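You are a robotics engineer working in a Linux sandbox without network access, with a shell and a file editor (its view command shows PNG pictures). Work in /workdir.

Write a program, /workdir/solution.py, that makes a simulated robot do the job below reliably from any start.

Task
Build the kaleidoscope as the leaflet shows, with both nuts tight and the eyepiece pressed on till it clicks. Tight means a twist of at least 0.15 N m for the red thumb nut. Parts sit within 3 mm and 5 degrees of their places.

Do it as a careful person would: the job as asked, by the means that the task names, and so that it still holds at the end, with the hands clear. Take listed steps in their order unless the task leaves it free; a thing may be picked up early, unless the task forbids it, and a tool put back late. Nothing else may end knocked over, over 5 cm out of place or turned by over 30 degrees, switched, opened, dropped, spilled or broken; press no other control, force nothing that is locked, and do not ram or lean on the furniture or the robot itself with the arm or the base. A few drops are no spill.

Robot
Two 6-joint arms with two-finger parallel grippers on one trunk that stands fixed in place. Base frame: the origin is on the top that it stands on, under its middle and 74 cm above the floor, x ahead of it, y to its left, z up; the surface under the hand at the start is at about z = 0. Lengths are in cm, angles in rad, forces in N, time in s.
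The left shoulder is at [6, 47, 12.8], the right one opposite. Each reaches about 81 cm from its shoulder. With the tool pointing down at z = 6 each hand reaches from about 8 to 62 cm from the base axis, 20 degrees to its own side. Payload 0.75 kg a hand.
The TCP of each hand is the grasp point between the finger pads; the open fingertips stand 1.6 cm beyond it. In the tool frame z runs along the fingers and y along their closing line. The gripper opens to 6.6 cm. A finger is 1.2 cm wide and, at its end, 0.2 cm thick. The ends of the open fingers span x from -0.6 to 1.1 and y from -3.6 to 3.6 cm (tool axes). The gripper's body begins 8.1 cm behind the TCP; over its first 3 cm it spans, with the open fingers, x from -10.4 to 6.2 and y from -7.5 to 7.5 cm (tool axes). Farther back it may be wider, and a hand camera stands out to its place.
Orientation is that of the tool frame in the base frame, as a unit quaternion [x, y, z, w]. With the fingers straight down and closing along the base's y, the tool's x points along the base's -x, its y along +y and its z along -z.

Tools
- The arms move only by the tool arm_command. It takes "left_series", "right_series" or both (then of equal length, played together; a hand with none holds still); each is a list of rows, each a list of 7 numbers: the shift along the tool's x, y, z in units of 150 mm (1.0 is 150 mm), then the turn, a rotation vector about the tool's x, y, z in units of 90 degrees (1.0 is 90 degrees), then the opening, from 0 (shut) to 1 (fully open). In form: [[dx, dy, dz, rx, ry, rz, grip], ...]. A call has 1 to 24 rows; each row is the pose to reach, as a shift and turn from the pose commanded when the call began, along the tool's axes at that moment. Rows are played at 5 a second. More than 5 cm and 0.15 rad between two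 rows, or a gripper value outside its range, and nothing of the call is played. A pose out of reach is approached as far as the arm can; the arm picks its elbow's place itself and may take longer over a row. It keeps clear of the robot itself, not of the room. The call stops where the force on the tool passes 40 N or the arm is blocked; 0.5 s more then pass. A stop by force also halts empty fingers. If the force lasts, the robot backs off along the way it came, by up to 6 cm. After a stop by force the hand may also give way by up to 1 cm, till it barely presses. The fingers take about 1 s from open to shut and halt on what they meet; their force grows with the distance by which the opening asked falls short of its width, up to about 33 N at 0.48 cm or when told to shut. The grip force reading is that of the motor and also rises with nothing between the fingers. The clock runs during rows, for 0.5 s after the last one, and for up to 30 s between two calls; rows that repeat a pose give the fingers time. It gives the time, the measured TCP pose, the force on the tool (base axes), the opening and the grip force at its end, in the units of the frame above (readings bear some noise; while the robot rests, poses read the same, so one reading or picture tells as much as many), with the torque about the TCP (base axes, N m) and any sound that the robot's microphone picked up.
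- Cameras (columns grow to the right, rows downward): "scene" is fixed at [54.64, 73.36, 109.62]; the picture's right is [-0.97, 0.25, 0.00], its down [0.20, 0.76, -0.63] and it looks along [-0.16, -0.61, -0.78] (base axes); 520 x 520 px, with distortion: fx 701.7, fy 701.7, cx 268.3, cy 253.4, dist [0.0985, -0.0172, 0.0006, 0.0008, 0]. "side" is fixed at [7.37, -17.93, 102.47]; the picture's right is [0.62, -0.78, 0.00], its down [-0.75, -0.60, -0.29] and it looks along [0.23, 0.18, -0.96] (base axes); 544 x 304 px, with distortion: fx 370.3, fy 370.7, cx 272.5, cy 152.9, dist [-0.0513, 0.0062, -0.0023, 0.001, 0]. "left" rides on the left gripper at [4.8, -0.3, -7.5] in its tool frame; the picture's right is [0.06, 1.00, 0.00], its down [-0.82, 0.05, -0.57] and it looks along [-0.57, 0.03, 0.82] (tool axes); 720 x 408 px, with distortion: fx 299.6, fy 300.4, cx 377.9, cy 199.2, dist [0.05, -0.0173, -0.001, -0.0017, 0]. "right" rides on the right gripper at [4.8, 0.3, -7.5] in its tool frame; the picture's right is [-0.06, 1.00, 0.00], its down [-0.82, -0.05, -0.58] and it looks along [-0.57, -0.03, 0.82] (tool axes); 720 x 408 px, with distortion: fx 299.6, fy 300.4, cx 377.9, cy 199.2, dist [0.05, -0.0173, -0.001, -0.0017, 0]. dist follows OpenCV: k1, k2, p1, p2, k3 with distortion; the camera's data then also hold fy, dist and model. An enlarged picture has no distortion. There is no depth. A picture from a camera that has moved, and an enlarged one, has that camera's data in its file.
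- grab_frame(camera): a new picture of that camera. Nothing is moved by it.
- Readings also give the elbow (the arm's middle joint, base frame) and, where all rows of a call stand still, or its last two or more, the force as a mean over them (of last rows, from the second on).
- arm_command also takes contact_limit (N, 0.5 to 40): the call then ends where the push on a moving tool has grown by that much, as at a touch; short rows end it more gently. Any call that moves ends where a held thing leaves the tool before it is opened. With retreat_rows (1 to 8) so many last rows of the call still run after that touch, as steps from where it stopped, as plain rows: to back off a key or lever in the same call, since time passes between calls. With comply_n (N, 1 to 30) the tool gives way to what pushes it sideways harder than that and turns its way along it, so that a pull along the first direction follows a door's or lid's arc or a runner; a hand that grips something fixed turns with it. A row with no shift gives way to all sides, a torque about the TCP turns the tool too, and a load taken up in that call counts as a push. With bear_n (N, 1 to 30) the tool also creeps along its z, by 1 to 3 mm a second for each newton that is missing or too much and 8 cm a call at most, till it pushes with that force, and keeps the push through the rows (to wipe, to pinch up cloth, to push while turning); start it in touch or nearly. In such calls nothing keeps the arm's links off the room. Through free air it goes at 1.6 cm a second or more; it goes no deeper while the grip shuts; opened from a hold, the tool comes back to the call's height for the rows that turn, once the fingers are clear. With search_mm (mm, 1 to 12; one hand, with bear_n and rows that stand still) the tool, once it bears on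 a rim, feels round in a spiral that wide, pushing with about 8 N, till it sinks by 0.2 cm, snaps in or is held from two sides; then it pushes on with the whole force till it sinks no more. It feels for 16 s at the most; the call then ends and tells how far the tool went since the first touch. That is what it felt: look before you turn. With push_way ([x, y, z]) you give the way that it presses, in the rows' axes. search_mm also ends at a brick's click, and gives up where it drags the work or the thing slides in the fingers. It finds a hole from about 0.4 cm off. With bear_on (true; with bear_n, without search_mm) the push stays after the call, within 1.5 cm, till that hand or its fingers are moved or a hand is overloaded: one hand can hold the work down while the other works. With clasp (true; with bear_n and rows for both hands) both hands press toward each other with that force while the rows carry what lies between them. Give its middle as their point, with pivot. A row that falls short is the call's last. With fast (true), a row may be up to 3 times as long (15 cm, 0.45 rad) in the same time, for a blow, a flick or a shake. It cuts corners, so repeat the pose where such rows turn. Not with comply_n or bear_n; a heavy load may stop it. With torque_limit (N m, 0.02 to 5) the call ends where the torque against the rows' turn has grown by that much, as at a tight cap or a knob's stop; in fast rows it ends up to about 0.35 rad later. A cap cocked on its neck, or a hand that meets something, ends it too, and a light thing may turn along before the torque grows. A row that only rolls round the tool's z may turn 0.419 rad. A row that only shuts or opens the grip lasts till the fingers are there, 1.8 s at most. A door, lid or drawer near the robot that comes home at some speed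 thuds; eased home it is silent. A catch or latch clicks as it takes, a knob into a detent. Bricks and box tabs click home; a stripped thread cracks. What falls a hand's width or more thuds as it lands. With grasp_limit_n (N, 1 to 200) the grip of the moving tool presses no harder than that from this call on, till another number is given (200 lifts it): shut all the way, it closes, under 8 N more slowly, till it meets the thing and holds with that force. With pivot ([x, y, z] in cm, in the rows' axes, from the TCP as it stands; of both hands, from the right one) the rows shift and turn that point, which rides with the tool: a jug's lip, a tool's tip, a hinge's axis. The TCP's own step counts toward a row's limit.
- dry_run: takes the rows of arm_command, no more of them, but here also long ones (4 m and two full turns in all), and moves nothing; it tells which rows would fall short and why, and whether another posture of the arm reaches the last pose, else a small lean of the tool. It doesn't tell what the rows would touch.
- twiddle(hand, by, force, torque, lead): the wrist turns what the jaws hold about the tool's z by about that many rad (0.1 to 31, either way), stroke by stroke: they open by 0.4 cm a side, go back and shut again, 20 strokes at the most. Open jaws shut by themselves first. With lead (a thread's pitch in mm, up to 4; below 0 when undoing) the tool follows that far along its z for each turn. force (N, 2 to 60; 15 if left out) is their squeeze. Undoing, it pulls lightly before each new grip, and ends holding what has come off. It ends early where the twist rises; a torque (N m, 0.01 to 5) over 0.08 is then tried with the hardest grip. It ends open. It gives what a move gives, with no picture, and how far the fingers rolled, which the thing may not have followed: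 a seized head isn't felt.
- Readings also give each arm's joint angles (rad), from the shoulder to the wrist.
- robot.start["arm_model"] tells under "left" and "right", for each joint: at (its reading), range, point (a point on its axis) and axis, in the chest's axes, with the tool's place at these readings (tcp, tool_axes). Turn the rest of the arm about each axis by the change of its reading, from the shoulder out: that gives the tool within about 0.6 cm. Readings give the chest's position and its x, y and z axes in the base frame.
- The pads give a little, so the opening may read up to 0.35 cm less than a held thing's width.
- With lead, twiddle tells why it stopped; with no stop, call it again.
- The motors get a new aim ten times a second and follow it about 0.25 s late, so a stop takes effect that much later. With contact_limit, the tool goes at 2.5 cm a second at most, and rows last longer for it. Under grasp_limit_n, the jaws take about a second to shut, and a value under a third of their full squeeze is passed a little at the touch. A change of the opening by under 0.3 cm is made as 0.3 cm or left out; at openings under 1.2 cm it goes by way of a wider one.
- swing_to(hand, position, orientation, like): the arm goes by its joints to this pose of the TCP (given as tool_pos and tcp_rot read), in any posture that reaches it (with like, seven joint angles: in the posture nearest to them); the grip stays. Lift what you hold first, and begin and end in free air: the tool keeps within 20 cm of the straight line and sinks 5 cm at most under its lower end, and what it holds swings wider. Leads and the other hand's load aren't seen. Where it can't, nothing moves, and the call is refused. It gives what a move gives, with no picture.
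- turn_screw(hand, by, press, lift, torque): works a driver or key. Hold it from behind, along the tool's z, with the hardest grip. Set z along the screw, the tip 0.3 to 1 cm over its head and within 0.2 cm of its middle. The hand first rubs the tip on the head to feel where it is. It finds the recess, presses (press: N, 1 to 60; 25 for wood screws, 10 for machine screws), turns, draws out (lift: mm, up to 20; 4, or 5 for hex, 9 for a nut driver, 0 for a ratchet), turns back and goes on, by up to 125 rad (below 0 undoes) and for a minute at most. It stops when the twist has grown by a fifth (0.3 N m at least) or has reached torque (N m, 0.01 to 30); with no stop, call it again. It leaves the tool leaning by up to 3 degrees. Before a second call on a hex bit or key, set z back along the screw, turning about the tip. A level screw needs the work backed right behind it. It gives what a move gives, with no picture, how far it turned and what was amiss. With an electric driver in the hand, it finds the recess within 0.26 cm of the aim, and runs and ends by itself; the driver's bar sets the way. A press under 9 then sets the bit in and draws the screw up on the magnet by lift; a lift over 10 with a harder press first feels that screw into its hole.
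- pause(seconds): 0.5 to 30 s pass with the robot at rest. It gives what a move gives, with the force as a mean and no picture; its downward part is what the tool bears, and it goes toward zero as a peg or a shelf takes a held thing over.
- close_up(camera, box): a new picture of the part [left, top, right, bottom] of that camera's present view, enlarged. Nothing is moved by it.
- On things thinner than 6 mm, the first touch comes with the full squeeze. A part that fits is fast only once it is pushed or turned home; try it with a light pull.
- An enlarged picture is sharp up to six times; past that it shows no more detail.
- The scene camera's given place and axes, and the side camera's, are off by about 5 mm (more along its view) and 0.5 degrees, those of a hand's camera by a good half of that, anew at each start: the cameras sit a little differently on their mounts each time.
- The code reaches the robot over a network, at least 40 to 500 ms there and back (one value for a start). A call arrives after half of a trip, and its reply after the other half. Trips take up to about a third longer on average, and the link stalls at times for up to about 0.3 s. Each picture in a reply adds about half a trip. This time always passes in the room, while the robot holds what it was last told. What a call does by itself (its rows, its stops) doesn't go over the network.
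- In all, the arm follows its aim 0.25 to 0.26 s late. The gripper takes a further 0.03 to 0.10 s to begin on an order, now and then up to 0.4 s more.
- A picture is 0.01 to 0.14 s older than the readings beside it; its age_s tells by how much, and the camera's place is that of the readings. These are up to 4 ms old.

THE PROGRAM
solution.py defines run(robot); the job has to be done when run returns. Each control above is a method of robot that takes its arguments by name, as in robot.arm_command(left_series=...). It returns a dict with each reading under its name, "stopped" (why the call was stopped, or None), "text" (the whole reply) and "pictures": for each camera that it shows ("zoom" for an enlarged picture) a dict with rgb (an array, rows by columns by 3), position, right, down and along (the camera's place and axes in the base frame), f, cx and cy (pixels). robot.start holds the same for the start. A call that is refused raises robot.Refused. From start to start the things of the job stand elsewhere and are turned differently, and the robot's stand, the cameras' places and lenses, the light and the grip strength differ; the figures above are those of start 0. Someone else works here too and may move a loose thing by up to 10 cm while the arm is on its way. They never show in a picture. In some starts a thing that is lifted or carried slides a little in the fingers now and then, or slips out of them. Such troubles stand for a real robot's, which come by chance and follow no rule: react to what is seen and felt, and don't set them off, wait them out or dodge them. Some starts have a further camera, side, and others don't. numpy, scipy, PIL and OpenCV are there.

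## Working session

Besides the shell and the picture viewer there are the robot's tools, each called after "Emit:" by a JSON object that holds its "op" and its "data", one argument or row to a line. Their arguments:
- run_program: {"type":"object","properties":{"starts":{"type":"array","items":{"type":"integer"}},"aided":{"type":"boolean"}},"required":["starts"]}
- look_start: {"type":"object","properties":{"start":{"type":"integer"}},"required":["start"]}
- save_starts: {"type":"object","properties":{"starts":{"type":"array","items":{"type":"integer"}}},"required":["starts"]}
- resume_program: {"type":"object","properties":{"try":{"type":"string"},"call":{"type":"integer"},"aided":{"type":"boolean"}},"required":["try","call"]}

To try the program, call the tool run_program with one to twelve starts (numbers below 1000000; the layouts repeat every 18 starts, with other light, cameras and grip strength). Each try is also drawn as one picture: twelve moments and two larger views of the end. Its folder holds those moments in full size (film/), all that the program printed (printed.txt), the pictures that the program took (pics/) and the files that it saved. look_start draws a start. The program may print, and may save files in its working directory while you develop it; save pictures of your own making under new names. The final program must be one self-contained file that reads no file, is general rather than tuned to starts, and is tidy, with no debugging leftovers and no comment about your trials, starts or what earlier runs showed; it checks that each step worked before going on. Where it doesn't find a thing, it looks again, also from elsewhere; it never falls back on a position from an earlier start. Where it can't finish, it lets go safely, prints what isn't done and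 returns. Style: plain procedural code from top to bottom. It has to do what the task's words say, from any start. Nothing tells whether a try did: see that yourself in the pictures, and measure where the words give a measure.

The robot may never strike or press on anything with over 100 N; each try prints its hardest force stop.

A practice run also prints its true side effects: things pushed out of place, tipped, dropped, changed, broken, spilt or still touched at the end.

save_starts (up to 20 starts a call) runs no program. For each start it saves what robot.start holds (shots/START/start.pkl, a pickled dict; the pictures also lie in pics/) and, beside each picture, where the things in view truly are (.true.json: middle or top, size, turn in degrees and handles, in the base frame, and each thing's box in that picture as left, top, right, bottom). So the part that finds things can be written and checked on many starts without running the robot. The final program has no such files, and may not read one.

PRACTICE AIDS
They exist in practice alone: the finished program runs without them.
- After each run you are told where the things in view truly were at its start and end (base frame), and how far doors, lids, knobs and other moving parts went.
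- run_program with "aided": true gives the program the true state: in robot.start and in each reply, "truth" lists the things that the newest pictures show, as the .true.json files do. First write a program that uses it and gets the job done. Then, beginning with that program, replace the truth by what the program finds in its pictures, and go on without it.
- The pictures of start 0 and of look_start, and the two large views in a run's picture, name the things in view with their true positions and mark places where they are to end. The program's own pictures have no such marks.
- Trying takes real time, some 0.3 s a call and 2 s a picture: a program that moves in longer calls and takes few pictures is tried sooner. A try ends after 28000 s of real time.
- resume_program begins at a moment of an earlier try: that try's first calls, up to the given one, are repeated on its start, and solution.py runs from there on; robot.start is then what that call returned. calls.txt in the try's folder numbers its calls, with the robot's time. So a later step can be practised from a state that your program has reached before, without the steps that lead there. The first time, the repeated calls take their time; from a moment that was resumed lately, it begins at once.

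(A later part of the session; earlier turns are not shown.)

```bash
cd /workdir && ls && wc -l src/*.py
```

```text
__pycache__
exp
pics
py
runs
shots
solution.py
src
start0
tools
view
   19 src/00_head.py
   89 src/10_geometry.py
  124 src/20_solids.py
  156 src/25_shapes.py
  207 src/30_vision.py
  113 src/40_arm.py
  115 src/45_moves.py
   94 src/50_look.py
  109 src/55_find.py
  195 src/60_plan.py
   87 src/62_survey.py
  209 src/70_work.py
   51 src/80_run.py
 1568 total
```

```bash
cd /workdir && cat src/00_head.py src/10_geometry.py src/20_solids.py src/25_shapes.py
```

```text
"""Builds the kaleidoscope in the order of its leaflet.

Every part has a small solid model whose edges are fitted to the pictures. The hand that works and
the hand that watches are fitted together with the parts, so each move is a measured difference.
Lengths are in cm, angles in rad, poses are 4 x 4 matrices in the base frame.
"""
from functools import lru_cache
from itertools import product
from types import SimpleNamespace

import cv2
import numpy as np
from scipy.spatial import ConvexHull, cKDTree
from scipy.spatial.transform import Rotation

HANDS = ("left", "right")
UP = np.array([0.0, 0.0, 1.0])
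DEG = np.pi / 180


# ---------------------------------------------------------------- geometry

def unit(v):
    v = np.asarray(v, float)
    return v / np.maximum(np.linalg.norm(v, axis=-1, keepdims=True), 1e-12)


def size(v):
    return float(np.linalg.norm(v))


def turn(rotvec):
    return cv2.Rodrigues(np.asarray(rotvec, float))[0]


def turn_of(R):
    return Rotation.from_matrix(R).as_rotvec()


def turn_between(a, b):
    """The least turn that takes direction a to direction b."""
    axis = np.cross(unit(a), unit(b))
    angle = np.arctan2(size(axis), unit(a) @ unit(b))
    if size(axis) < 1e-9:
        axis = np.cross(a, [0.6, 0.8, 0.0])
    return turn(unit(axis) * angle)


def frame(R=None, p=(0, 0, 0)):
    T = np.eye(4)
    if R is not None:
        T[:3, :3] = R
    T[:3, 3] = p
    return T


def inv(T):
    return frame(T[:3, :3].T, -T[:3, :3].T @ T[:3, 3])


def apply(T, points):
    return np.asarray(points, float) @ T[:3, :3].T + T[:3, 3]


def shifted(T, shift):
    return frame(T[:3, :3], T[:3, 3] + shift)


def small_pose(v):
    return frame(turn(v[:3]), v[3:])


def pose_error(T):
    return np.concatenate([turn_of(T[:3, :3]), T[:3, 3]])


def cross_matrix(v):
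    return np.array([[0, -v[2], v[1]], [v[2], 0, -v[0]], [-v[1], v[0], 0]])


def adjoint(T):
    A = np.zeros((6, 6))
    A[:3, :3] = A[3:, 3:] = T[:3, :3]
    A[3:, :3] = cross_matrix(T[:3, 3]) @ T[:3, :3]
    return A


def lean_of(T):
    return float(np.arccos(np.clip(T[2, 2], -1, 1)))


def heading_of(v):
    return float(np.arctan2(v[1], v[0]))


def levelled(T, z):
    return frame(turn(UP * heading_of(T[:3, 0])), [*T[:2, 3], z])


def tool_turn(heading, tilt=0.0):
    """Fingers down, the hand camera looking along the heading, the fingers leaning that way by tilt."""
    return turn(UP * heading) @ turn([0, -tilt, 0]) @ np.diag([-1.0, 1.0, -1.0])


def blend(A, B, share):
    R = turn(turn_of(B[:3, :3] @ A[:3, :3].T) * share) @ A[:3, :3]
    return frame(R, A[:3, 3] + (B[:3, 3] - A[:3, 3]) * share)


# ---------------------------------------------------------------- solid models

def new_shape():
    """edges: rows of point, tangent, both face normals, spacing, stuff; solids: convex sets of planes."""
    return SimpleNamespace(edges=np.zeros((0, 14)), cones=[], solids=[], balls=np.zeros((0, 4)), cloud=np.zeros((0, 3)))


def add_edges(shape, points, tangent, normal_a, normal_b, spacing, stuff):
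    rows = np.zeros((len(points), 14))
    rows[:, 0:3], rows[:, 3:6], rows[:, 6:9], rows[:, 9:12] = points, tangent, normal_a, normal_b
    rows[:, 12], rows[:, 13] = spacing, stuff
    shape.edges = np.vstack([shape.edges, rows])


def add_line(shape, a, b, normal_a, normal_b, stuff):
    a, b = np.asarray(a, float), np.asarray(b, float)
    count = int(min(size(b - a) / 0.07, 110)) + 2
    shares = (np.arange(count)[:, None] + 0.5) / count
    add_edges(shape, a + (b - a) * shares, unit(b - a), unit(normal_a), unit(normal_b), size(b - a) / count, stuff)


def add_circle(shape, radius, z, normal_a, normal_b, stuff, at=(0, 0)):
    """The face normals are given as (outward, upward)."""
    count = int(min(radius * 80, 200)) + 8
    angle = np.arange(count) * 2 * np.pi / count
    out = np.stack([np.cos(angle), np.sin(angle), 0 * angle], 1)
    a, b = unit(normal_a), unit(normal_b)
    add_edges(shape, out * radius + [*at, z], np.cross(UP, out), out * a[0] + UP * a[1], out * b[0] + UP * b[1],
              2 * np.pi * radius / count, stuff)


def add_solid(shape, corners, stuff=None):
    planes = np.unique(ConvexHull(corners).equations.round(5), axis=0)
    middle = (corners.min(0) + corners.max(0)) / 2
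    radius = np.linalg.norm(corners - middle, axis=1).max()
    shape.solids.append(SimpleNamespace(planes=planes, corners=corners, middle=middle, radius=radius, stuff=stuff))
    shape.balls = np.vstack([shape.balls, [*middle, radius]])


def box_corners(low, high):
    return np.array([[x, y, z] for x in (low[0], high[0]) for y in (low[1], high[1]) for z in (low[2], high[2])], float)


def ring_points(radius, z, count, at=(0, 0)):
    angle = np.arange(count) * 2 * np.pi / count
    return np.stack([at[0] + radius * np.cos(angle), at[1] + radius * np.sin(angle), z + 0 * angle], 1)


def add_box(shape, low, high, stuff, floor=True, spacing=0.7):
    bounds = np.array([low, high], float)
    axes = np.eye(3)
    for k in range(3):
        i, j = (k + 1) % 3, (k + 2) % 3
        for side_i in (0, 1):
            for side_j in (0, 1):
                ends = bounds.copy()
                ends[:, i], ends[:, j] = bounds[side_i, i], bounds[side_j, j]
                if stuff is not None and (floor or ends[:, 2].max() > low[2]):
                    add_line(shape, *ends, axes[i] * (2 * side_i - 1), axes[j] * (2 * side_j - 1), stuff)
    add_solid(shape, box_corners(low, high), stuff)
    grid = np.stack(np.meshgrid(*[np.linspace(a, b, int((b - a) / spacing) + 2) for a, b in bounds.T]), -1).reshape(-1, 3)
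    on_face = (np.abs(grid[:, None] - bounds) < 1e-9).any((1, 2))
    shape.cloud = np.vstack([shape.cloud, grid[on_face]])


def add_lathe(shape, profile, stuff, at=(0, 0), unseen=()):
    """A solid of revolution; the profile (radius, z) runs from below, up the outside and in again."""
    profile = np.array(profile, float)
    steps = np.diff(profile, axis=0)
    normals = unit(np.stack([steps[:, 1], -steps[:, 0]], 1))
    for k in range(1, len(profile) - 1):
        convex = steps[k - 1, 0] * steps[k, 1] - steps[k - 1, 1] * steps[k, 0] > 1e-9
        if convex and stuff is not None and k not in unseen:
            add_circle(shape, *profile[k], normals[k - 1], normals[k], stuff, at)
    for (r0, z0), (r1, z1) in zip(profile, profile[1:]):
        if z1 > z0:
            add_solid(shape, np.vstack([ring_points(r0, z0, 16, at), ring_points(r1, z1, 16, at)]), stuff)
            if stuff is not None and z1 - z0 > 0.15:
                shape.cones.append((*at, r0, z0, r1, z1, stuff))
        for share in np.linspace(0, 1, int(np.hypot(r1 - r0, z1 - z0) / 0.6) + 1, endpoint=False):
            radius = r0 + (r1 - r0) * share
            shape.cloud = np.vstack([shape.cloud, ring_points(radius, z0 + (z1 - z0) * share, int(radius * 12) + 3, at)])


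def cone_outlines(shape, eye):
    """Edge rows for the outlines that the round faces have from this eye (in the shape's own frame)."""
    outlines = new_shape()
    for x, y, r0, z0, r1, z1, stuff in shape.cones:
        outward, upward = unit([z1 - z0, r0 - r1])
        across = np.hypot(eye[0] - x, eye[1] - y)
        cosine = (r0 - upward / outward * (eye[2] - z0)) / max(across, 1e-6)
        if abs(cosine) < 0.97:
            for sign in (-1, 1):
                angle = np.arctan2(eye[1] - y, eye[0] - x) + sign * np.arccos(cosine)
                out = np.array([np.cos(angle), np.sin(angle), 0])
                a, b = out * r0 + [x, y, z0], out * r1 + [x, y, z1]
                normal, to_eye = out * outward + UP * upward, unit(eye - a)
                add_line(outlines, a, b, normal + 0.3 * to_eye, normal - 0.3 * to_eye, stuff)
    return outlines.edges


def hidden(points, eye, bodies):
    """Which points lie behind one of the (shape, pose) bodies."""
    starts = points + unit(eye - points) * 0.25
    ways = eye - starts
    solids = [(solid, T) for shape, T in bodies for solid in shape.solids]
    balls = np.vstack([shape.balls for shape, _ in bodies])
    middles = np.vstack([apply(T, shape.balls[:, :3]) for shape, T in bodies]) - eye
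    along, length = -ways @ middles.T, (ways * ways).sum(1, keepdims=True)
    share = np.clip(along / length, 0, 1)
    passing = (middles * middles).sum(1) - 2 * share * along + share * share * length < balls[:, 3] ** 2
    result = np.zeros(len(points), bool)
    for k in np.flatnonzero(passing.any(0)):
        (solid, T), near = solids[k], passing[:, k] & ~result
        normals = solid.planes[:, :3] @ T[:3, :3].T
        at_end = normals @ (eye - T[:3, 3]) + solid.planes[:, 3] + 0.015
        if near.any() and at_end.max() > 0:
            at_start = at_end - ways[near] @ normals.T
            crossing = at_start / np.where(np.abs(at_start - at_end) < 1e-9, 1e-9, at_start - at_end)
            enter = np.where(at_start > 0, np.where(at_end > 0, 2.0, crossing), 0.0).max(1)
            leave = np.where((at_start <= 0) & (at_end > 0), crossing, 1.0).min(1)
            result[near] = enter < leave
    return result
DARK, WALNUT, BRASS, RED, BLUE, ORANGE, FELT, PAPER, ANY = range(9)
TIP, FULL_GAP, BOARD_TOP = 1.55, 6.61, 1.0
PAD = np.array([0.4, 0, 1.1])


@lru_cache
def hand_shape(gap):
    """The gripper in its tool frame, with the finger edges that its own camera sees."""
    shape = new_shape()
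    for side in (-1, 1):
        def corner(back, near, outer):
            return [0.91 + 0.195 * back if near else -0.11 - 0.355 * back,
                    side * (gap / 2 + (0.11 + 0.44 * back if outer else 0.097 * back)), TIP - back]
        inner, outer, near, far = [0, -side, -0.1], [0, side, 0.44], [1, 0, 0.2], [-1, 0, 0.36]
        add_line(shape, corner(0, 1, 0), corner(0, 0, 0), inner, UP, DARK)
        add_line(shape, corner(0, 1, 1), corner(3.3, 1, 1), near, outer, DARK)
        add_line(shape, corner(0, 0, 0), corner(4.5, 0, 0), far, inner, DARK)
        add_line(shape, corner(0, 1, 0), corner(3, 1, 0), near, inner, DARK)
        wedge = [corner(back, n, o) for back in (0, 5) for n in (0, 1) for o in (0, 1)]
        add_solid(shape, np.array(wedge + [corner(7, 0, 0), [-2.6, side * (gap / 2 + 2.35), TIP - 7]]))
        root = [[x, side * (gap / 2 + y), z] for x, z in ((2.0, -3.7), (2.55, -4.9), (2.5, -5.6), (2.25, -8.2), (-2.2, -8.2), (-2.9, -5.6))
                for y in (0.097 * (TIP - z), 2.35)]
        add_solid(shape, np.array(root))
    for low, high in (([-2.3, -7.5, -10.8], [2.3, 7.5, -8.0]), ([-3.2, -3.6, -22], [3.2, 3.6, -10.8]), ([2.3, -1.4, -9.8], [6.2, 1.4, -7.0])):
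        add_solid(shape, box_corners(low, high))
    add_solid(shape, np.array([[x, y, z] for y in (-2.4, 2.4) for x, z in ((-9.4, -10), (-10.7, -12.5), (-7.5, -14.5), (-3, -14), (-3, -12))]))
    shape.cloud = np.vstack([((solid.corners + solid.corners[:, None]) / 2)[np.triu_indices(len(solid.corners))] for solid in shape.solids])
    return shape


@lru_cache
def bar_shape(half_width, length):
    shape = new_shape()
    add_box(shape, [-half_width, -half_width, 0], [half_width, half_width, length], None, spacing=2.5)
    return shape


def foot_shape():
    shape = new_shape()
    add_box(shape, [-9.8, -6.5, 0.28], [9.8, 6.5, 2.6], WALNUT)
    add_circle(shape, 1.96, 2.6, [0, 1], [-1, 0], WALNUT, (0.2, 0))
    add_lathe(shape, [(0.29, 2.6), (0.29, 9.24), (0.19, 9.34), (0, 9.34)], BRASS, (-4.02, 0), unseen=(1,))
    add_lathe(shape, [(1.6, 2.6), (1.6, 3.01), (1.09, 3.31), (1.09, 8.83)], BRASS, (6.8, 0))
    add_box(shape, [2.81, -1.385, 8.83], [8.27, 1.385, 9.2], BRASS)
    add_box(shape, [6.227, -0.573, 9.2], [7.373, 0.573, 10.4], BRASS, floor=False)
    add_lathe(shape, [(0.3, 10.4), (0.3, 11.47), (0.2, 11.57), (0, 11.57)], BRASS, (6.8, 0), unseen=(1,))
    return shape


def lathe_shape(profile, stuff, unseen=()):
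    shape = new_shape()
    add_lathe(shape, profile, stuff, unseen=unseen)
    return shape


def wheel_shape(stuff):
    shape = lathe_shape([(0, 0), (5.68, 0), (5.68, 0.38), (5.62, 0.45), (1.0, 0.45)], stuff, unseen=(1, 2))
    add_lathe(shape, [(1.0, 0.45), (1.0, 2.0), (0.4, 2.0), (0.33, 1.9)], BRASS)
    add_circle(shape, 1.0, 0.45, [0, 1], [1, 0], BRASS)
    return shape


def mirror_shape():
    shape = lathe_shape([(0, 0), (1.8, 0), (1.9, 0.1), (1.9, 1.78), (1.8, 1.9), (0, 1.9)], BRASS, unseen=(1,))
    add_circle(shape, 1.65, 1.9, [0, 1], [0, 1], ANY)
    return shape


def arm_shape():
    shape = new_shape()
    add_box(shape, [-5.6, -2.6, 0.03], [5.6, 2.6, 1.39], WALNUT)
    add_circle(shape, 1.85, 1.39, [0, 1], [-1, 0], ANY, (-3.0, 0))
    for quarter in range(4):
        R = turn_z(quarter * np.pi / 2)
        add_line(shape, R @ [0.64, -0.64, 1.39] + [3.6, 0, 0], R @ [0.64, 0.64, 1.39] + [3.6, 0, 0], UP, -R[:, 0], ANY)
    return shape


def prism_shape():
    shape = lathe_shape([(0, 9.9), (1.43, 9.9), (1.43, 11.25), (0, 11.25)], DARK)
    add_lathe(shape, [(0, 0), (1.43, 0), (1.43, 1.35), (0, 1.35)], DARK)
    corners = ring_points(1.42, 0, 3)
    for a, b, c in zip(corners, np.roll(corners, -1, 0), np.roll(corners, -2, 0)):
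        add_line(shape, a + UP * 1.35, a + UP * 9.9, -c, -b, ANY)
        add_line(shape, a + UP * 11.78, b + UP * 11.78, UP, -c, ANY)
    add_solid(shape, np.vstack([corners, corners + UP * 11.78]))
    shape.cloud = np.vstack([shape.cloud] + [ring_points(1.42, z, 6) for z in np.arange(1.8, 12, 0.7)])
    return shape


def slab_shape():
    shape = new_shape()
    add_box(shape, [-25, -30, 0], [25, 30, BOARD_TOP], FELT, floor=False, spacing=5)
    return shape


def board_shape():
    """The board with its two holder rings; x runs away from the robot."""
    shape = new_shape()
    shape.edges = slab_shape().edges
    for outer, inner, at in ((2.4, 1.59, (0, 8.2)), (2.75, 1.95, (-3.9, -24))):
        add_circle(shape, outer, 3.2, [1, 0], [0, 1], ANY, at)
        rims = [ring_points(radius, z, 20, at) for radius in (outer, inner) for z in (1.2, 2.2, 3.2)]
        shape.cloud = np.vstack([shape.cloud] + rims)
        for k in range(0, 20, 2):
            add_solid(shape, np.vstack([rim[[k, k - 2]] for rim in rims]))
    return shape


def leaflet_shape():
    """The leaflet that leans on the far half of the board, in the board's frame."""
    shape = new_shape()
    low, high, face = np.array([5.05, 0, 1.1]), np.array([19.1, 0, 27.5]), [-0.88, 0, 0.47]
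    across = np.array([0, 21.0, 0])
    for side in (-1, 1):
        add_line(shape, low + side * across, high + side * across, face, [1, side, -0.5], PAPER)
    add_line(shape, low - across, low + across, face, [0.4, 0, -1], PAPER)
    add_line(shape, high - across, high + across, face, [1, 0, 0], PAPER)
    add_solid(shape, np.array([end + side * across for end in (low, high, [24.4, 0, 1.1]) for side in (-1, 1)]), PAPER)
    shape.cloud = np.array([a + (high - a) * share + side * across for a in (low, np.array([24.4, 0, 1.1]))
                            for share in np.linspace(0, 1, 26) for side in np.linspace(-1, 1, 30 if a is low else 4)])
    return shape


def all_shapes():
    nut = lathe_shape([(0, 0), (0.7, 0), (0.7, 0.55), (1.2, 0.55), (1.2, 1.58), (1.085, 1.8), (0, 1.8)], RED)
    return {
        "board": board_shape(), "leaflet": leaflet_shape(), "foot": foot_shape(),
        "mirror": mirror_shape(), "arm": arm_shape(), "prism": prism_shape(),
        "blue wheel": wheel_shape(BLUE), "orange wheel": wheel_shape(ORANGE), "axle nut": nut, "post nut": nut,
        "spacer": lathe_shape([(0.33, 0.08), (0.41, 0), (0.9, 0), (0.9, 1.8), (0.41, 1.8), (0.33, 1.72)], DARK),
        "eyepiece": lathe_shape([(0, 0), (2.15, 0), (2.15, 1.6), (1.8, 2.3), (0.45, 2.3), (0.45, 2.0)], DARK),
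        "tube": lathe_shape([(0, 0), (1.66, 0), (1.77, 0.1), (1.77, 3.2), (2.19, 3.2), (2.19, 3.8), (1.79, 3.8), (1.79, 10.8),
                             (1.6, 10.8), (1.5, 10.6)], BRASS, unseen=(1,))}


def part(stuff, host, x, z, entry, width, holds, short=0.0, play=(0.4, 0.03)):
    """A part's seat lies at x, z in its host. It meets the host entry above the seat and is let go short of it.

    It is gripped across width, at one height from above and another from below; seated, it may lean and shift by play.
    """
    return SimpleNamespace(stuff=stuff, host=host, seat=frame(None, [x, 0, z]), entry=entry, width=width, holds=holds,
                           short=short, play=play)


PARTS = {
    "spacer": part(DARK, "foot", -4.02, 2.6, 6.74, 1.8, (1.0, 0.8), short=0.15),
    "mirror": part(BRASS, "foot", 0.2, 1.9, 0.7, 3.8, (1.45, 0.5), short=0.15),
    "blue wheel": part(BLUE, "foot", -4.02, 4.4, 4.94, 2.0, (1.35, 1.35), play=(1.0, 0.03)),
    "orange wheel": part(ORANGE, "foot", -4.02, 6.4, 2.94, 2.0, (1.35, 1.35), play=(1.0, 0.03)),
    "axle nut": part(RED, "foot", -4.02, 8.45, 0.9, 2.4, (1.15, 0.95), short=0.65),
    "arm": part(WALNUT, "foot", 3.2, 9.2, 1.2, 5.2, (0.75, 0.75), play=((0.4, 0.4, 2.0), (0.04, 0.12, 0.03))),
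    "post nut": part(RED, "foot", 6.8, 10.62, 0.95, 2.4, (1.15, 0.95), short=0.65),
    "tube": part(BRASS, "arm", -3.0, -1.8, 3.2, 3.56, (5.8, 5.8), play=(0.5, 0.06)),
    "prism": part(DARK, "tube", 0, 0.3, 10.5, 2.86, (10.9, 0.6), short=0.3, play=(0.5, 0.05)),
    "eyepiece": part(DARK, "tube", 0, 10.0, 2.1, 4.3, (1.1, 0.9))}
```

```bash
cd /workdir && cat src/30_vision.py src/40_arm.py
```

```text
# ---------------------------------------------------------------- fitting models to pictures

PIXEL_SHIFT, FELT_LEVEL, ALIKE = 0.25, 135.0, 0.7


def ramp(x, none, full):
    return np.clip((x - none) / (full - none), 0, 1)


def likeness(colours, stuff):
    """How well colours suit a stuff, from 0 to 1, in a picture that shows the felt as grey."""
    r, g, b = np.moveaxis(np.log((np.maximum(colours, 0) + 4) / (FELT_LEVEL + 4)), -1, 0)
    red, yellow, level = r - g, g - b, np.maximum(np.maximum(r, g), b)
    if stuff == DARK:
        return ramp(level, -0.4, -0.8) * ramp(np.abs(red), 0.24, 0.12)
    if stuff == WALNUT:
        return ramp(red, 0.06, 0.16) * ramp(red, 0.6, 0.45) * ramp(level, 0.15, -0.15) * ramp(yellow - red, 0.12, 0.02)
    if stuff == BRASS:
        return ramp(yellow, 0.35, 0.6) * ramp(red, 0.7, 0.5)
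    if stuff == RED:
        return ramp(red - yellow, 0.2, 0.5) * ramp(yellow, 0.45, 0.3)
    if stuff == BLUE:
        return ramp(red + yellow, -0.12, -0.3)
    if stuff == ORANGE:
        return ramp(red + yellow, 0.5, 0.75) * ramp(level, -0.3, 0)
    if stuff == FELT:
        return ramp(red + yellow, 0.25, 0.1)
    return np.ones_like(level)


def make_view(picture, holder, mount, blockers):
    """An undistorted picture whose camera sits at mount in the frame of the body named holder."""
    rgb, f, cx, cy = picture["rgb"], picture["f"], picture["cx"], picture["cy"]
    height, width = rgb.shape[:2]
    if "dist" in picture:
        given = np.array([[f, 0, cx], [0, picture.get("fy", f), cy], [0, 0, 1]])
        plain = np.array([[f, 0, cx], [0, f, cy], [0, 0, 1]])
        maps = cv2.initUndistortRectifyMap(given, np.asarray(picture["dist"], float), None, plain, (width, height), cv2.CV_32FC1)
        rgb = cv2.remap(rgb, *maps, cv2.INTER_CUBIC, borderMode=cv2.BORDER_REPLICATE)
    image = cv2.GaussianBlur(rgb.astype(np.float32), (0, 0), 0.7)
    return SimpleNamespace(image=image, f=f, centre=np.array([cx, cy]) - PIXEL_SHIFT, width=width, height=height,
                           camera=holder, holder=holder, mount=mount, blockers=blockers)


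def project(view, in_camera):
    return in_camera[..., :2] / np.maximum(in_camera[..., 2:], 0.1) * view.f + view.centre


def edge_samples(view, name, poses, shapes, pitch):
    """The edge points of a body that this view shows, about pitch pixels apart."""
    camera = poses[view.holder] @ view.mount
    to_camera = inv(camera) @ poses[name]
    eye = inv(to_camera)[:3, 3]
    rows = np.vstack([shapes[name].edges, cone_outlines(shapes[name], eye)])
    points = apply(to_camera, rows[:, :3])
    pixels = project(view, points)
    along = (project(view, points + rows[:, 3:6] @ to_camera[:3, :3].T * 0.01) - pixels) / 0.01
    stretch = np.linalg.norm(along, axis=1)
    to_eye = unit(eye - rows[:, :3])
    facing_a, facing_b = (rows[:, 6:9] * to_eye).sum(1), (rows[:, 9:12] * to_eye).sum(1)
    keep = (points[:, 2] > 1) & (np.maximum(facing_a, facing_b) > 0)
    keep &= (pixels > 4).all(1) & (pixels < [view.width - 5, view.height - 5]).all(1)
    keep &= np.arange(len(rows)) * 0.6180339887 % 1 < stretch * rows[:, 12] / pitch
    if keep.any():
        bodies = view.blockers + [(shapes[other], poses[other]) for other in poses if other in shapes]
        keep[keep] = ~hidden(apply(poses[name], rows[keep, :3]), camera[:3, 3], bodies)
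    rows, points, pixels, along = rows[keep], points[keep], pixels[keep], unit(along[keep])
    normal = np.stack([along[:, 1], -along[:, 0]], 1)
    outward = project(view, points + (rows[:, 6:9] + rows[:, 9:12]) @ to_camera[:3, :3].T * 0.01) - pixels
    normal *= np.where((outward * normal).sum(1) < 0, -1, 1)[:, None]
    return SimpleNamespace(view=view, name=name, points=rows[:, :3], pixels=pixels, normal=normal, scale=view.f / points[:, 2],
                           outline=np.minimum(facing_a, facing_b)[keep] < 0, stuff=rows[:, 13].astype(int),
                           length=np.maximum(rows[:, 12], pitch / np.maximum(stretch[keep], 1)))


def find_edges(samples, slack):
    """Notes the strongest picture edges across each sample: their offsets in pixels and their merits."""
    reach = int(np.clip(2.5 * slack * np.median(samples.scale), 5, 45))
    steps = np.arange(-reach - 3, reach + 4)
    along = samples.normal[:, ::-1] * [1, -1]
    grid = (samples.pixels[:, None, None] + steps[None, :, None, None] * samples.normal[:, None, None]
            + np.array([-3, -1.5, 0, 1.5, 3])[None, None, :, None] * along[:, None, None]).astype(np.float32)
    colours = cv2.remap(samples.view.image, grid.reshape(len(grid), -1, 2), None, cv2.INTER_LINEAR, borderMode=cv2.BORDER_REPLICATE)
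    colours = colours.reshape(len(grid), len(steps), -1, 3).mean(2)
    slope = np.linalg.norm(colours[:, 3:-1] - colours[:, 1:-3], axis=2)
    before, here, after = slope[:, :-2], slope[:, 1:-1], slope[:, 2:]
    inside, outside = colours[:, :-6], colours[:, 6:]
    contrast = here / ((inside + outside).mean(2) / 2 + 40)
    merit = np.where((here >= before) & (here > after), contrast ** 2 / (contrast ** 2 + 0.17 ** 2), 0)
    for stuff in set(samples.stuff[samples.outline]):
        rows = samples.outline & (samples.stuff == stuff)
        merit[rows] *= 1 - ALIKE + ALIKE * likeness(inside[rows], stuff)
    offset = steps[3:-3] + 0.5 * (before - after) / np.minimum(before - 2 * here + after, -1e-6)
    best = np.argsort(-merit, axis=1)[:, :6]
    samples.offsets, samples.merits = np.take_along_axis(offset, best, 1), np.take_along_axis(merit, best, 1)


def edge_residuals(samples, poses, slack):
    """How far each sample has to move, its weight, and its slopes by the body's and the holder's pose."""
    view = samples.view
    to_holder = inv(poses[view.holder]) @ poses[samples.name]
    in_holder = apply(to_holder, samples.points)
    points = apply(inv(view.mount), in_holder)
    gaps = samples.offsets - ((project(view, points) - samples.pixels) * samples.normal).sum(1)[:, None]
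    spread = np.maximum(slack * samples.scale, 0.8)
    shares = samples.merits * np.exp(-0.5 * (gaps / spread[:, None]) ** 2)
    total = shares.sum(1) + 1e-12
    residual = (shares * gaps).sum(1) / total
    samples.support = total / (total + 0.08)
    noise = 0.6 ** 2 + (0.012 * samples.scale) ** 2 + (shares * (gaps - residual[:, None]) ** 2).sum(1) / total
    weight = samples.support * np.minimum(samples.length / 0.5, 1) / noise
    depth = points[:, 2:]
    push = np.hstack([samples.normal, -(samples.normal * points[:, :2] / depth).sum(1, keepdims=True)]) * view.f / depth
    push = push @ view.mount[:3, :3].T
    by_holder = -np.hstack([np.cross(in_holder, push), push])
    push = push @ to_holder[:3, :3]
    return residual, weight, np.hstack([np.cross(samples.points, push), push]), by_holder


def tie(name, anchor, relative, degrees, shift, about=np.eye(4)):
    """Expects a body at this pose in the frame of anchor, within spreads that hold in the body's frame about."""
    spreads = np.concatenate([np.broadcast_to(degrees, 3) * DEG, np.broadcast_to(shift, 3)])
    root = adjoint(inv(about)) / spreads[:, None]
    return SimpleNamespace(name=name, anchor=anchor, relative=relative, weight=root.T @ root)


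def adjust(poses, shapes, sightings, ties, slack=0.25):
    """Moves the tied bodies till their edges meet those of the (view, name) sightings."""
    poses = dict(poses)
    names = list(dict.fromkeys(t.name for t in ties))
    slots = {name: slice(6 * k, 6 * k + 6) for k, name in enumerate(names)}
    count = 6 * len(names)
    while True:
        groups = [edge_samples(view, name, poses, shapes, 7) for view, name in sightings]
        groups = [g for g in groups if len(g.points)]
        for group in groups:
            find_edges(group, slack)
        for narrowing in (1, 1, 0.8, 0.65, 0.5):
            normal, right = np.eye(count) * 1e-6, np.zeros(count)
            for group in groups:
                residual, weight, by_body, by_holder = edge_residuals(group, poses, slack * narrowing)
                slopes = np.zeros((len(residual), count))
                for name, slope in ((group.name, by_body), (group.view.holder, by_holder)):
                    if name in slots:
                        slopes[:, slots[name]] += slope
                weight = weight * min(1, (0.1 / slack) ** 2)
                normal += slopes.T @ (slopes * weight[:, None])
                right += slopes.T @ (residual * weight)
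            for t in ties:
                anchor = poses[t.anchor]
                slopes = np.zeros((6, count))
                slopes[:, slots[t.name]] = np.eye(6)
                if t.anchor in slots:
                    slopes[:, slots[t.anchor]] = -adjoint(inv(poses[t.name]) @ anchor)
                normal += slopes.T @ t.weight @ slopes
                right -= slopes.T @ t.weight @ pose_error(inv(anchor @ t.relative) @ poses[t.name])
            step = np.linalg.solve(normal, right)
            for name in names:
                poses[name] = poses[name] @ small_pose(step[slots[name]])
        if slack < 0.04:
            return SimpleNamespace(poses=poses, groups=groups, slots=slots, covariance=np.linalg.inv(normal))
        slack /= 2.2


def match(fit, name):
    """The share of a body's visible edge that the pictures confirm, and the length of that edge."""
    groups = [g for g in fit.groups if g.name == name]
    if not groups:
        return 0.0, 0.0
    length = np.concatenate([g.length * np.where(g.outline, 1, 0.4) for g in groups])
    support = np.concatenate([g.support for g in groups])
    return float(length @ support / length.sum()), float(length.sum())


def best_shift(view, name, poses, shapes, radius):
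    """Slides a body's edges over the picture, up to radius (cm); gives the best shift in space and its score."""
    camera = poses[view.holder] @ view.mount
    samples = edge_samples(view, name, poses, shapes, 5)
    if len(samples.points) < 8:
        return np.zeros(3), 0.0
    scale = np.median(samples.scale)
    extent = size(np.ptp(samples.pixels, axis=0))
    step = int(np.clip(max(extent / 90, radius * scale / 45), 1, 6) + 0.5)
    reach = int(radius * scale / step) + 1
    image = cv2.resize(view.image, None, fx=1 / step, fy=1 / step, interpolation=cv2.INTER_AREA)
    image = cv2.copyMakeBorder(image, *[reach + 3] * 4, cv2.BORDER_REPLICATE)
    pixels = np.round((samples.pixels + 0.5) / step - 0.5).astype(int) + reach + 3
    low, high = pixels.min(0) - reach - 2, pixels.max(0) + reach + 3
    image, pixels = image[low[1]:high[1], low[0]:high[0]], pixels - low
    level = cv2.blur(image.mean(2), (3, 3)) + 40
    slope_x, slope_y = cv2.Sobel(image, -1, 1, 0) / 4, cv2.Sobel(image, -1, 0, 1) / 4
    xx, xy, yy = [(a * b).sum(2) / level ** 2 for a, b in ((slope_x, slope_x), (slope_x, slope_y), (slope_y, slope_y))]
    directions = np.round(np.arctan2(samples.normal[:, 1], samples.normal[:, 0]) * 8 / np.pi).astype(int) % 16
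    score, weights, maps = np.zeros((2 * reach + 1,) * 2), np.where(samples.outline, 1, 0.4), {}
    for (x, y), direction, weight in zip(pixels, directions % 8, weights):
        if direction not in maps:
            c, s = np.cos(direction * np.pi / 8), np.sin(direction * np.pi / 8)
            across = c * c * xx + 2 * c * s * xy + s * s * yy
            merit = across / (across + 3 * (xx + yy - across) + 0.2 ** 2)
            maps[direction] = cv2.GaussianBlur(cv2.dilate(merit.astype(np.float32), np.ones((3, 3))), (0, 0), 0.8)
        score += weight * maps[direction][y - reach:y + reach + 1, x - reach:x + reach + 1]
    rows, columns = np.mgrid[-reach:reach + 1, -reach:reach + 1]
    score *= (1 - 0.12 * (rows ** 2 + columns ** 2) / reach ** 2) / weights.sum()
    best = score.argmax()
    return camera[:3, :2] @ np.array([columns.flat[best], rows.flat[best]]) * step / scale, float(score.flat[best])


# ---------------------------------------------------------------- the arms

SOFTNESS = np.array([0.1, 0.095, 0.118, 1.0, 1.3, 1.3]) * DEG
TRUNK = (bar_shape(4, 60), np.eye(4))


def turn_z(a):
    c, s = np.cos(a), np.sin(a)
    return np.array([[c, -s, 0], [s, c, 0], [0, 0, 1]])


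def turn_y(a):
    c, s = np.cos(a), np.sin(a)
    return np.array([[c, 0, s], [0, 1, 0], [-s, 0, c]])


def joints_for(arm, T):
    """Waist, shoulder, elbow, forearm roll, wrist pitch and wrist roll for a tool pose, elbow up."""
    to_wrist = T[:3, 3] - T[:3, 2] * arm.lengths[2] - arm.shoulder
    upper, fore = arm.lengths[:2]
    bend = np.arccos(np.clip((to_wrist @ to_wrist - upper ** 2 - fore ** 2) / (2 * upper * fore), -1, 1))
    waist = heading_of(to_wrist)
    pitch = np.arctan2(size(to_wrist[:2]), to_wrist[2]) - np.arctan2(fore * np.sin(bend), upper + fore * np.cos(bend))
    W = (turn_z(waist) @ turn_y(pitch + bend)).T @ T[:3, :3]
    return np.array([waist, pitch, bend, np.arctan2(W[1, 2], W[0, 2]), np.arccos(np.clip(W[2, 2], -1, 1)), np.arctan2(W[2, 1], -W[2, 0])])


def links_at(arm, q):
    """The elbow, the wrist, the six joint axes and the tool pose."""
    waist = turn_z(q[0])
    fore = waist @ turn_y(q[1] + q[2])
    rolled = fore @ turn_z(q[3])
    R = rolled @ turn_y(q[4]) @ turn_z(q[5])
    elbow = arm.shoulder + (waist @ turn_y(q[1]))[:, 2] * arm.lengths[0]
    wrist = elbow + fore[:, 2] * arm.lengths[1]
    axes = np.array([UP, waist[:, 1], waist[:, 1], fore[:, 2], rolled[:, 1], R[:, 2]])
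    return elbow, wrist, axes, frame(R, wrist + R[:, 2] * arm.lengths[2])


def new_arm(start, hand):
    model = start["arm_model"][hand]
    chest = frame(np.array(start["chest axes"]).T, start["chest position"])
    points = apply(chest, np.array(model["point"])[[1, 3, 5]].tolist() + [model["tcp"]])
    arm = SimpleNamespace(hand=hand, shoulder=points[0], lengths=np.linalg.norm(np.diff(points, axis=0), axis=1))
    q = joints_for(arm, frame(chest[:3, :3] @ np.array(model["tool_axes"]).T, points[3]))
    moving = [0, 1, 3, 4, 5, 6]
    signs = np.sign((links_at(arm, q)[2] * (np.array(model["axis"])[moving] @ chest[:3, :3].T)).sum(1))
    arm.limits = np.sort(q[:, None] + signs[:, None] * (np.array(model["range"]) - np.array(model["at"])[:, None])[moving], axis=1)
    arm.errors, arm.drift, arm.load, arm.load_pose = np.zeros(18), np.zeros(6), None, None
    arm.command, arm.command_known, arm.opening = read_pose(start, hand), False, FULL_GAP
    arm.read_mount = inv(arm.command) @ camera_pose(start["pictures"][hand])
    return arm


def strain(arm, q):
    """How awkward a posture is: infinite at the ends of the joints, at full stretch and with a straight wrist."""
    room = min((q - arm.limits[:, 0]).min(), (arm.limits[:, 1] - q).min())
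    if room < 0.15 or q[2] < 0.33 or q[4] < 0.3 or abs(q[3]) > 2:
        return np.inf
    return 0.3 / q[2] + 0.3 / q[4] + 0.3 * abs(q[3]) + 0.1 * abs(q[5]) + 0.05 / room


def arm_bodies(arm, q, gap):
    """The hand, the forearm, the upper arm and the stand as (shape, pose) pairs."""
    elbow, wrist, _, T = links_at(arm, q + arm.errors[:6])
    bodies = [(hand_shape(round(gap, 1)), true_pose(arm, q))]
    ground = arm.shoulder * [1, 1, 0]
    for start, end, half_width in ((wrist, elbow, 3.5), (arm.shoulder, elbow, 3), (ground, arm.shoulder, 6.5), (ground, ground + UP, 9.5)):
        bodies.append((bar_shape(half_width, round(size(end - start))), frame(turn_between(UP, end - start), start)))
    return bodies


def joint_slopes(arm, q):
    """How the tool turns and shifts, in its own axes, with each joint."""
    elbow, wrist, axes, T = links_at(arm, q)
    pivots = np.array([arm.shoulder, arm.shoulder, elbow, wrist, wrist, wrist])
    return np.vstack([T[:3, :3].T @ axes.T, T[:3, :3].T @ np.cross(axes, T[:3, 3] - pivots).T])


def joint_loads(arm, q):
    """The torque (N m) that the arm's own weight puts on each joint."""
    elbow, wrist, axes, T = links_at(arm, q)
    pivots = np.array([arm.shoulder, arm.shoulder, elbow, wrist, wrist, wrist])
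    weights = 0.01 * np.array([[7.8, 7.2, 7.8]] * 2 + [[0, 7.2, 7.8]] + [[0, 0, 7.8]] * 3)
    middles = np.array([(arm.shoulder + 2 * elbow) / 3, elbow + 0.55 * (wrist - elbow), apply(T, [-1, 0, -11])])
    levers = weights @ middles - weights.sum(1)[:, None] * pivots
    return axes[:, 1] * levers[:, 0] - axes[:, 0] * levers[:, 1]


def sag_and_play(arm, q):
    """Where each joint rests against its command, and how far friction lets it stay to either side of that."""
    loads = joint_loads(arm, q)
    sag = np.array([0, 0.33, 0, 0, -0.1, 0]) * DEG + SOFTNESS * [0, 1, 1, 1, 1, 0] * loads
    slack = np.array([0.14, 0, 0, 0.12, 0.16, 0.13]) + np.array([0, 0.105, 0.085, 0, 0, 0]) * np.abs(loads)
    return sag, slack * DEG


def joint_errors(arm, q):
    return arm.errors[:6] + np.array([0, 0.01, 0.18, -0.4, -0.3, 0]) * DEG * joint_loads(arm, q)


def true_pose(arm, q):
    """Where the tool truly is at these joint readings. The errors are those of joints, tool and shoulder."""
    T = shifted(links_at(arm, q + joint_errors(arm, q))[3], -arm.shoulder)
    return shifted(small_pose(arm.errors[12:]) @ T @ small_pose(arm.errors[6:12]), arm.shoulder)


def readings_for(arm, T):
    T = inv(small_pose(arm.errors[12:])) @ shifted(T, -arm.shoulder) @ inv(small_pose(arm.errors[6:12]))
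    q = joints_for(arm, shifted(T, arm.shoulder))
    return q - joint_errors(arm, q)
```

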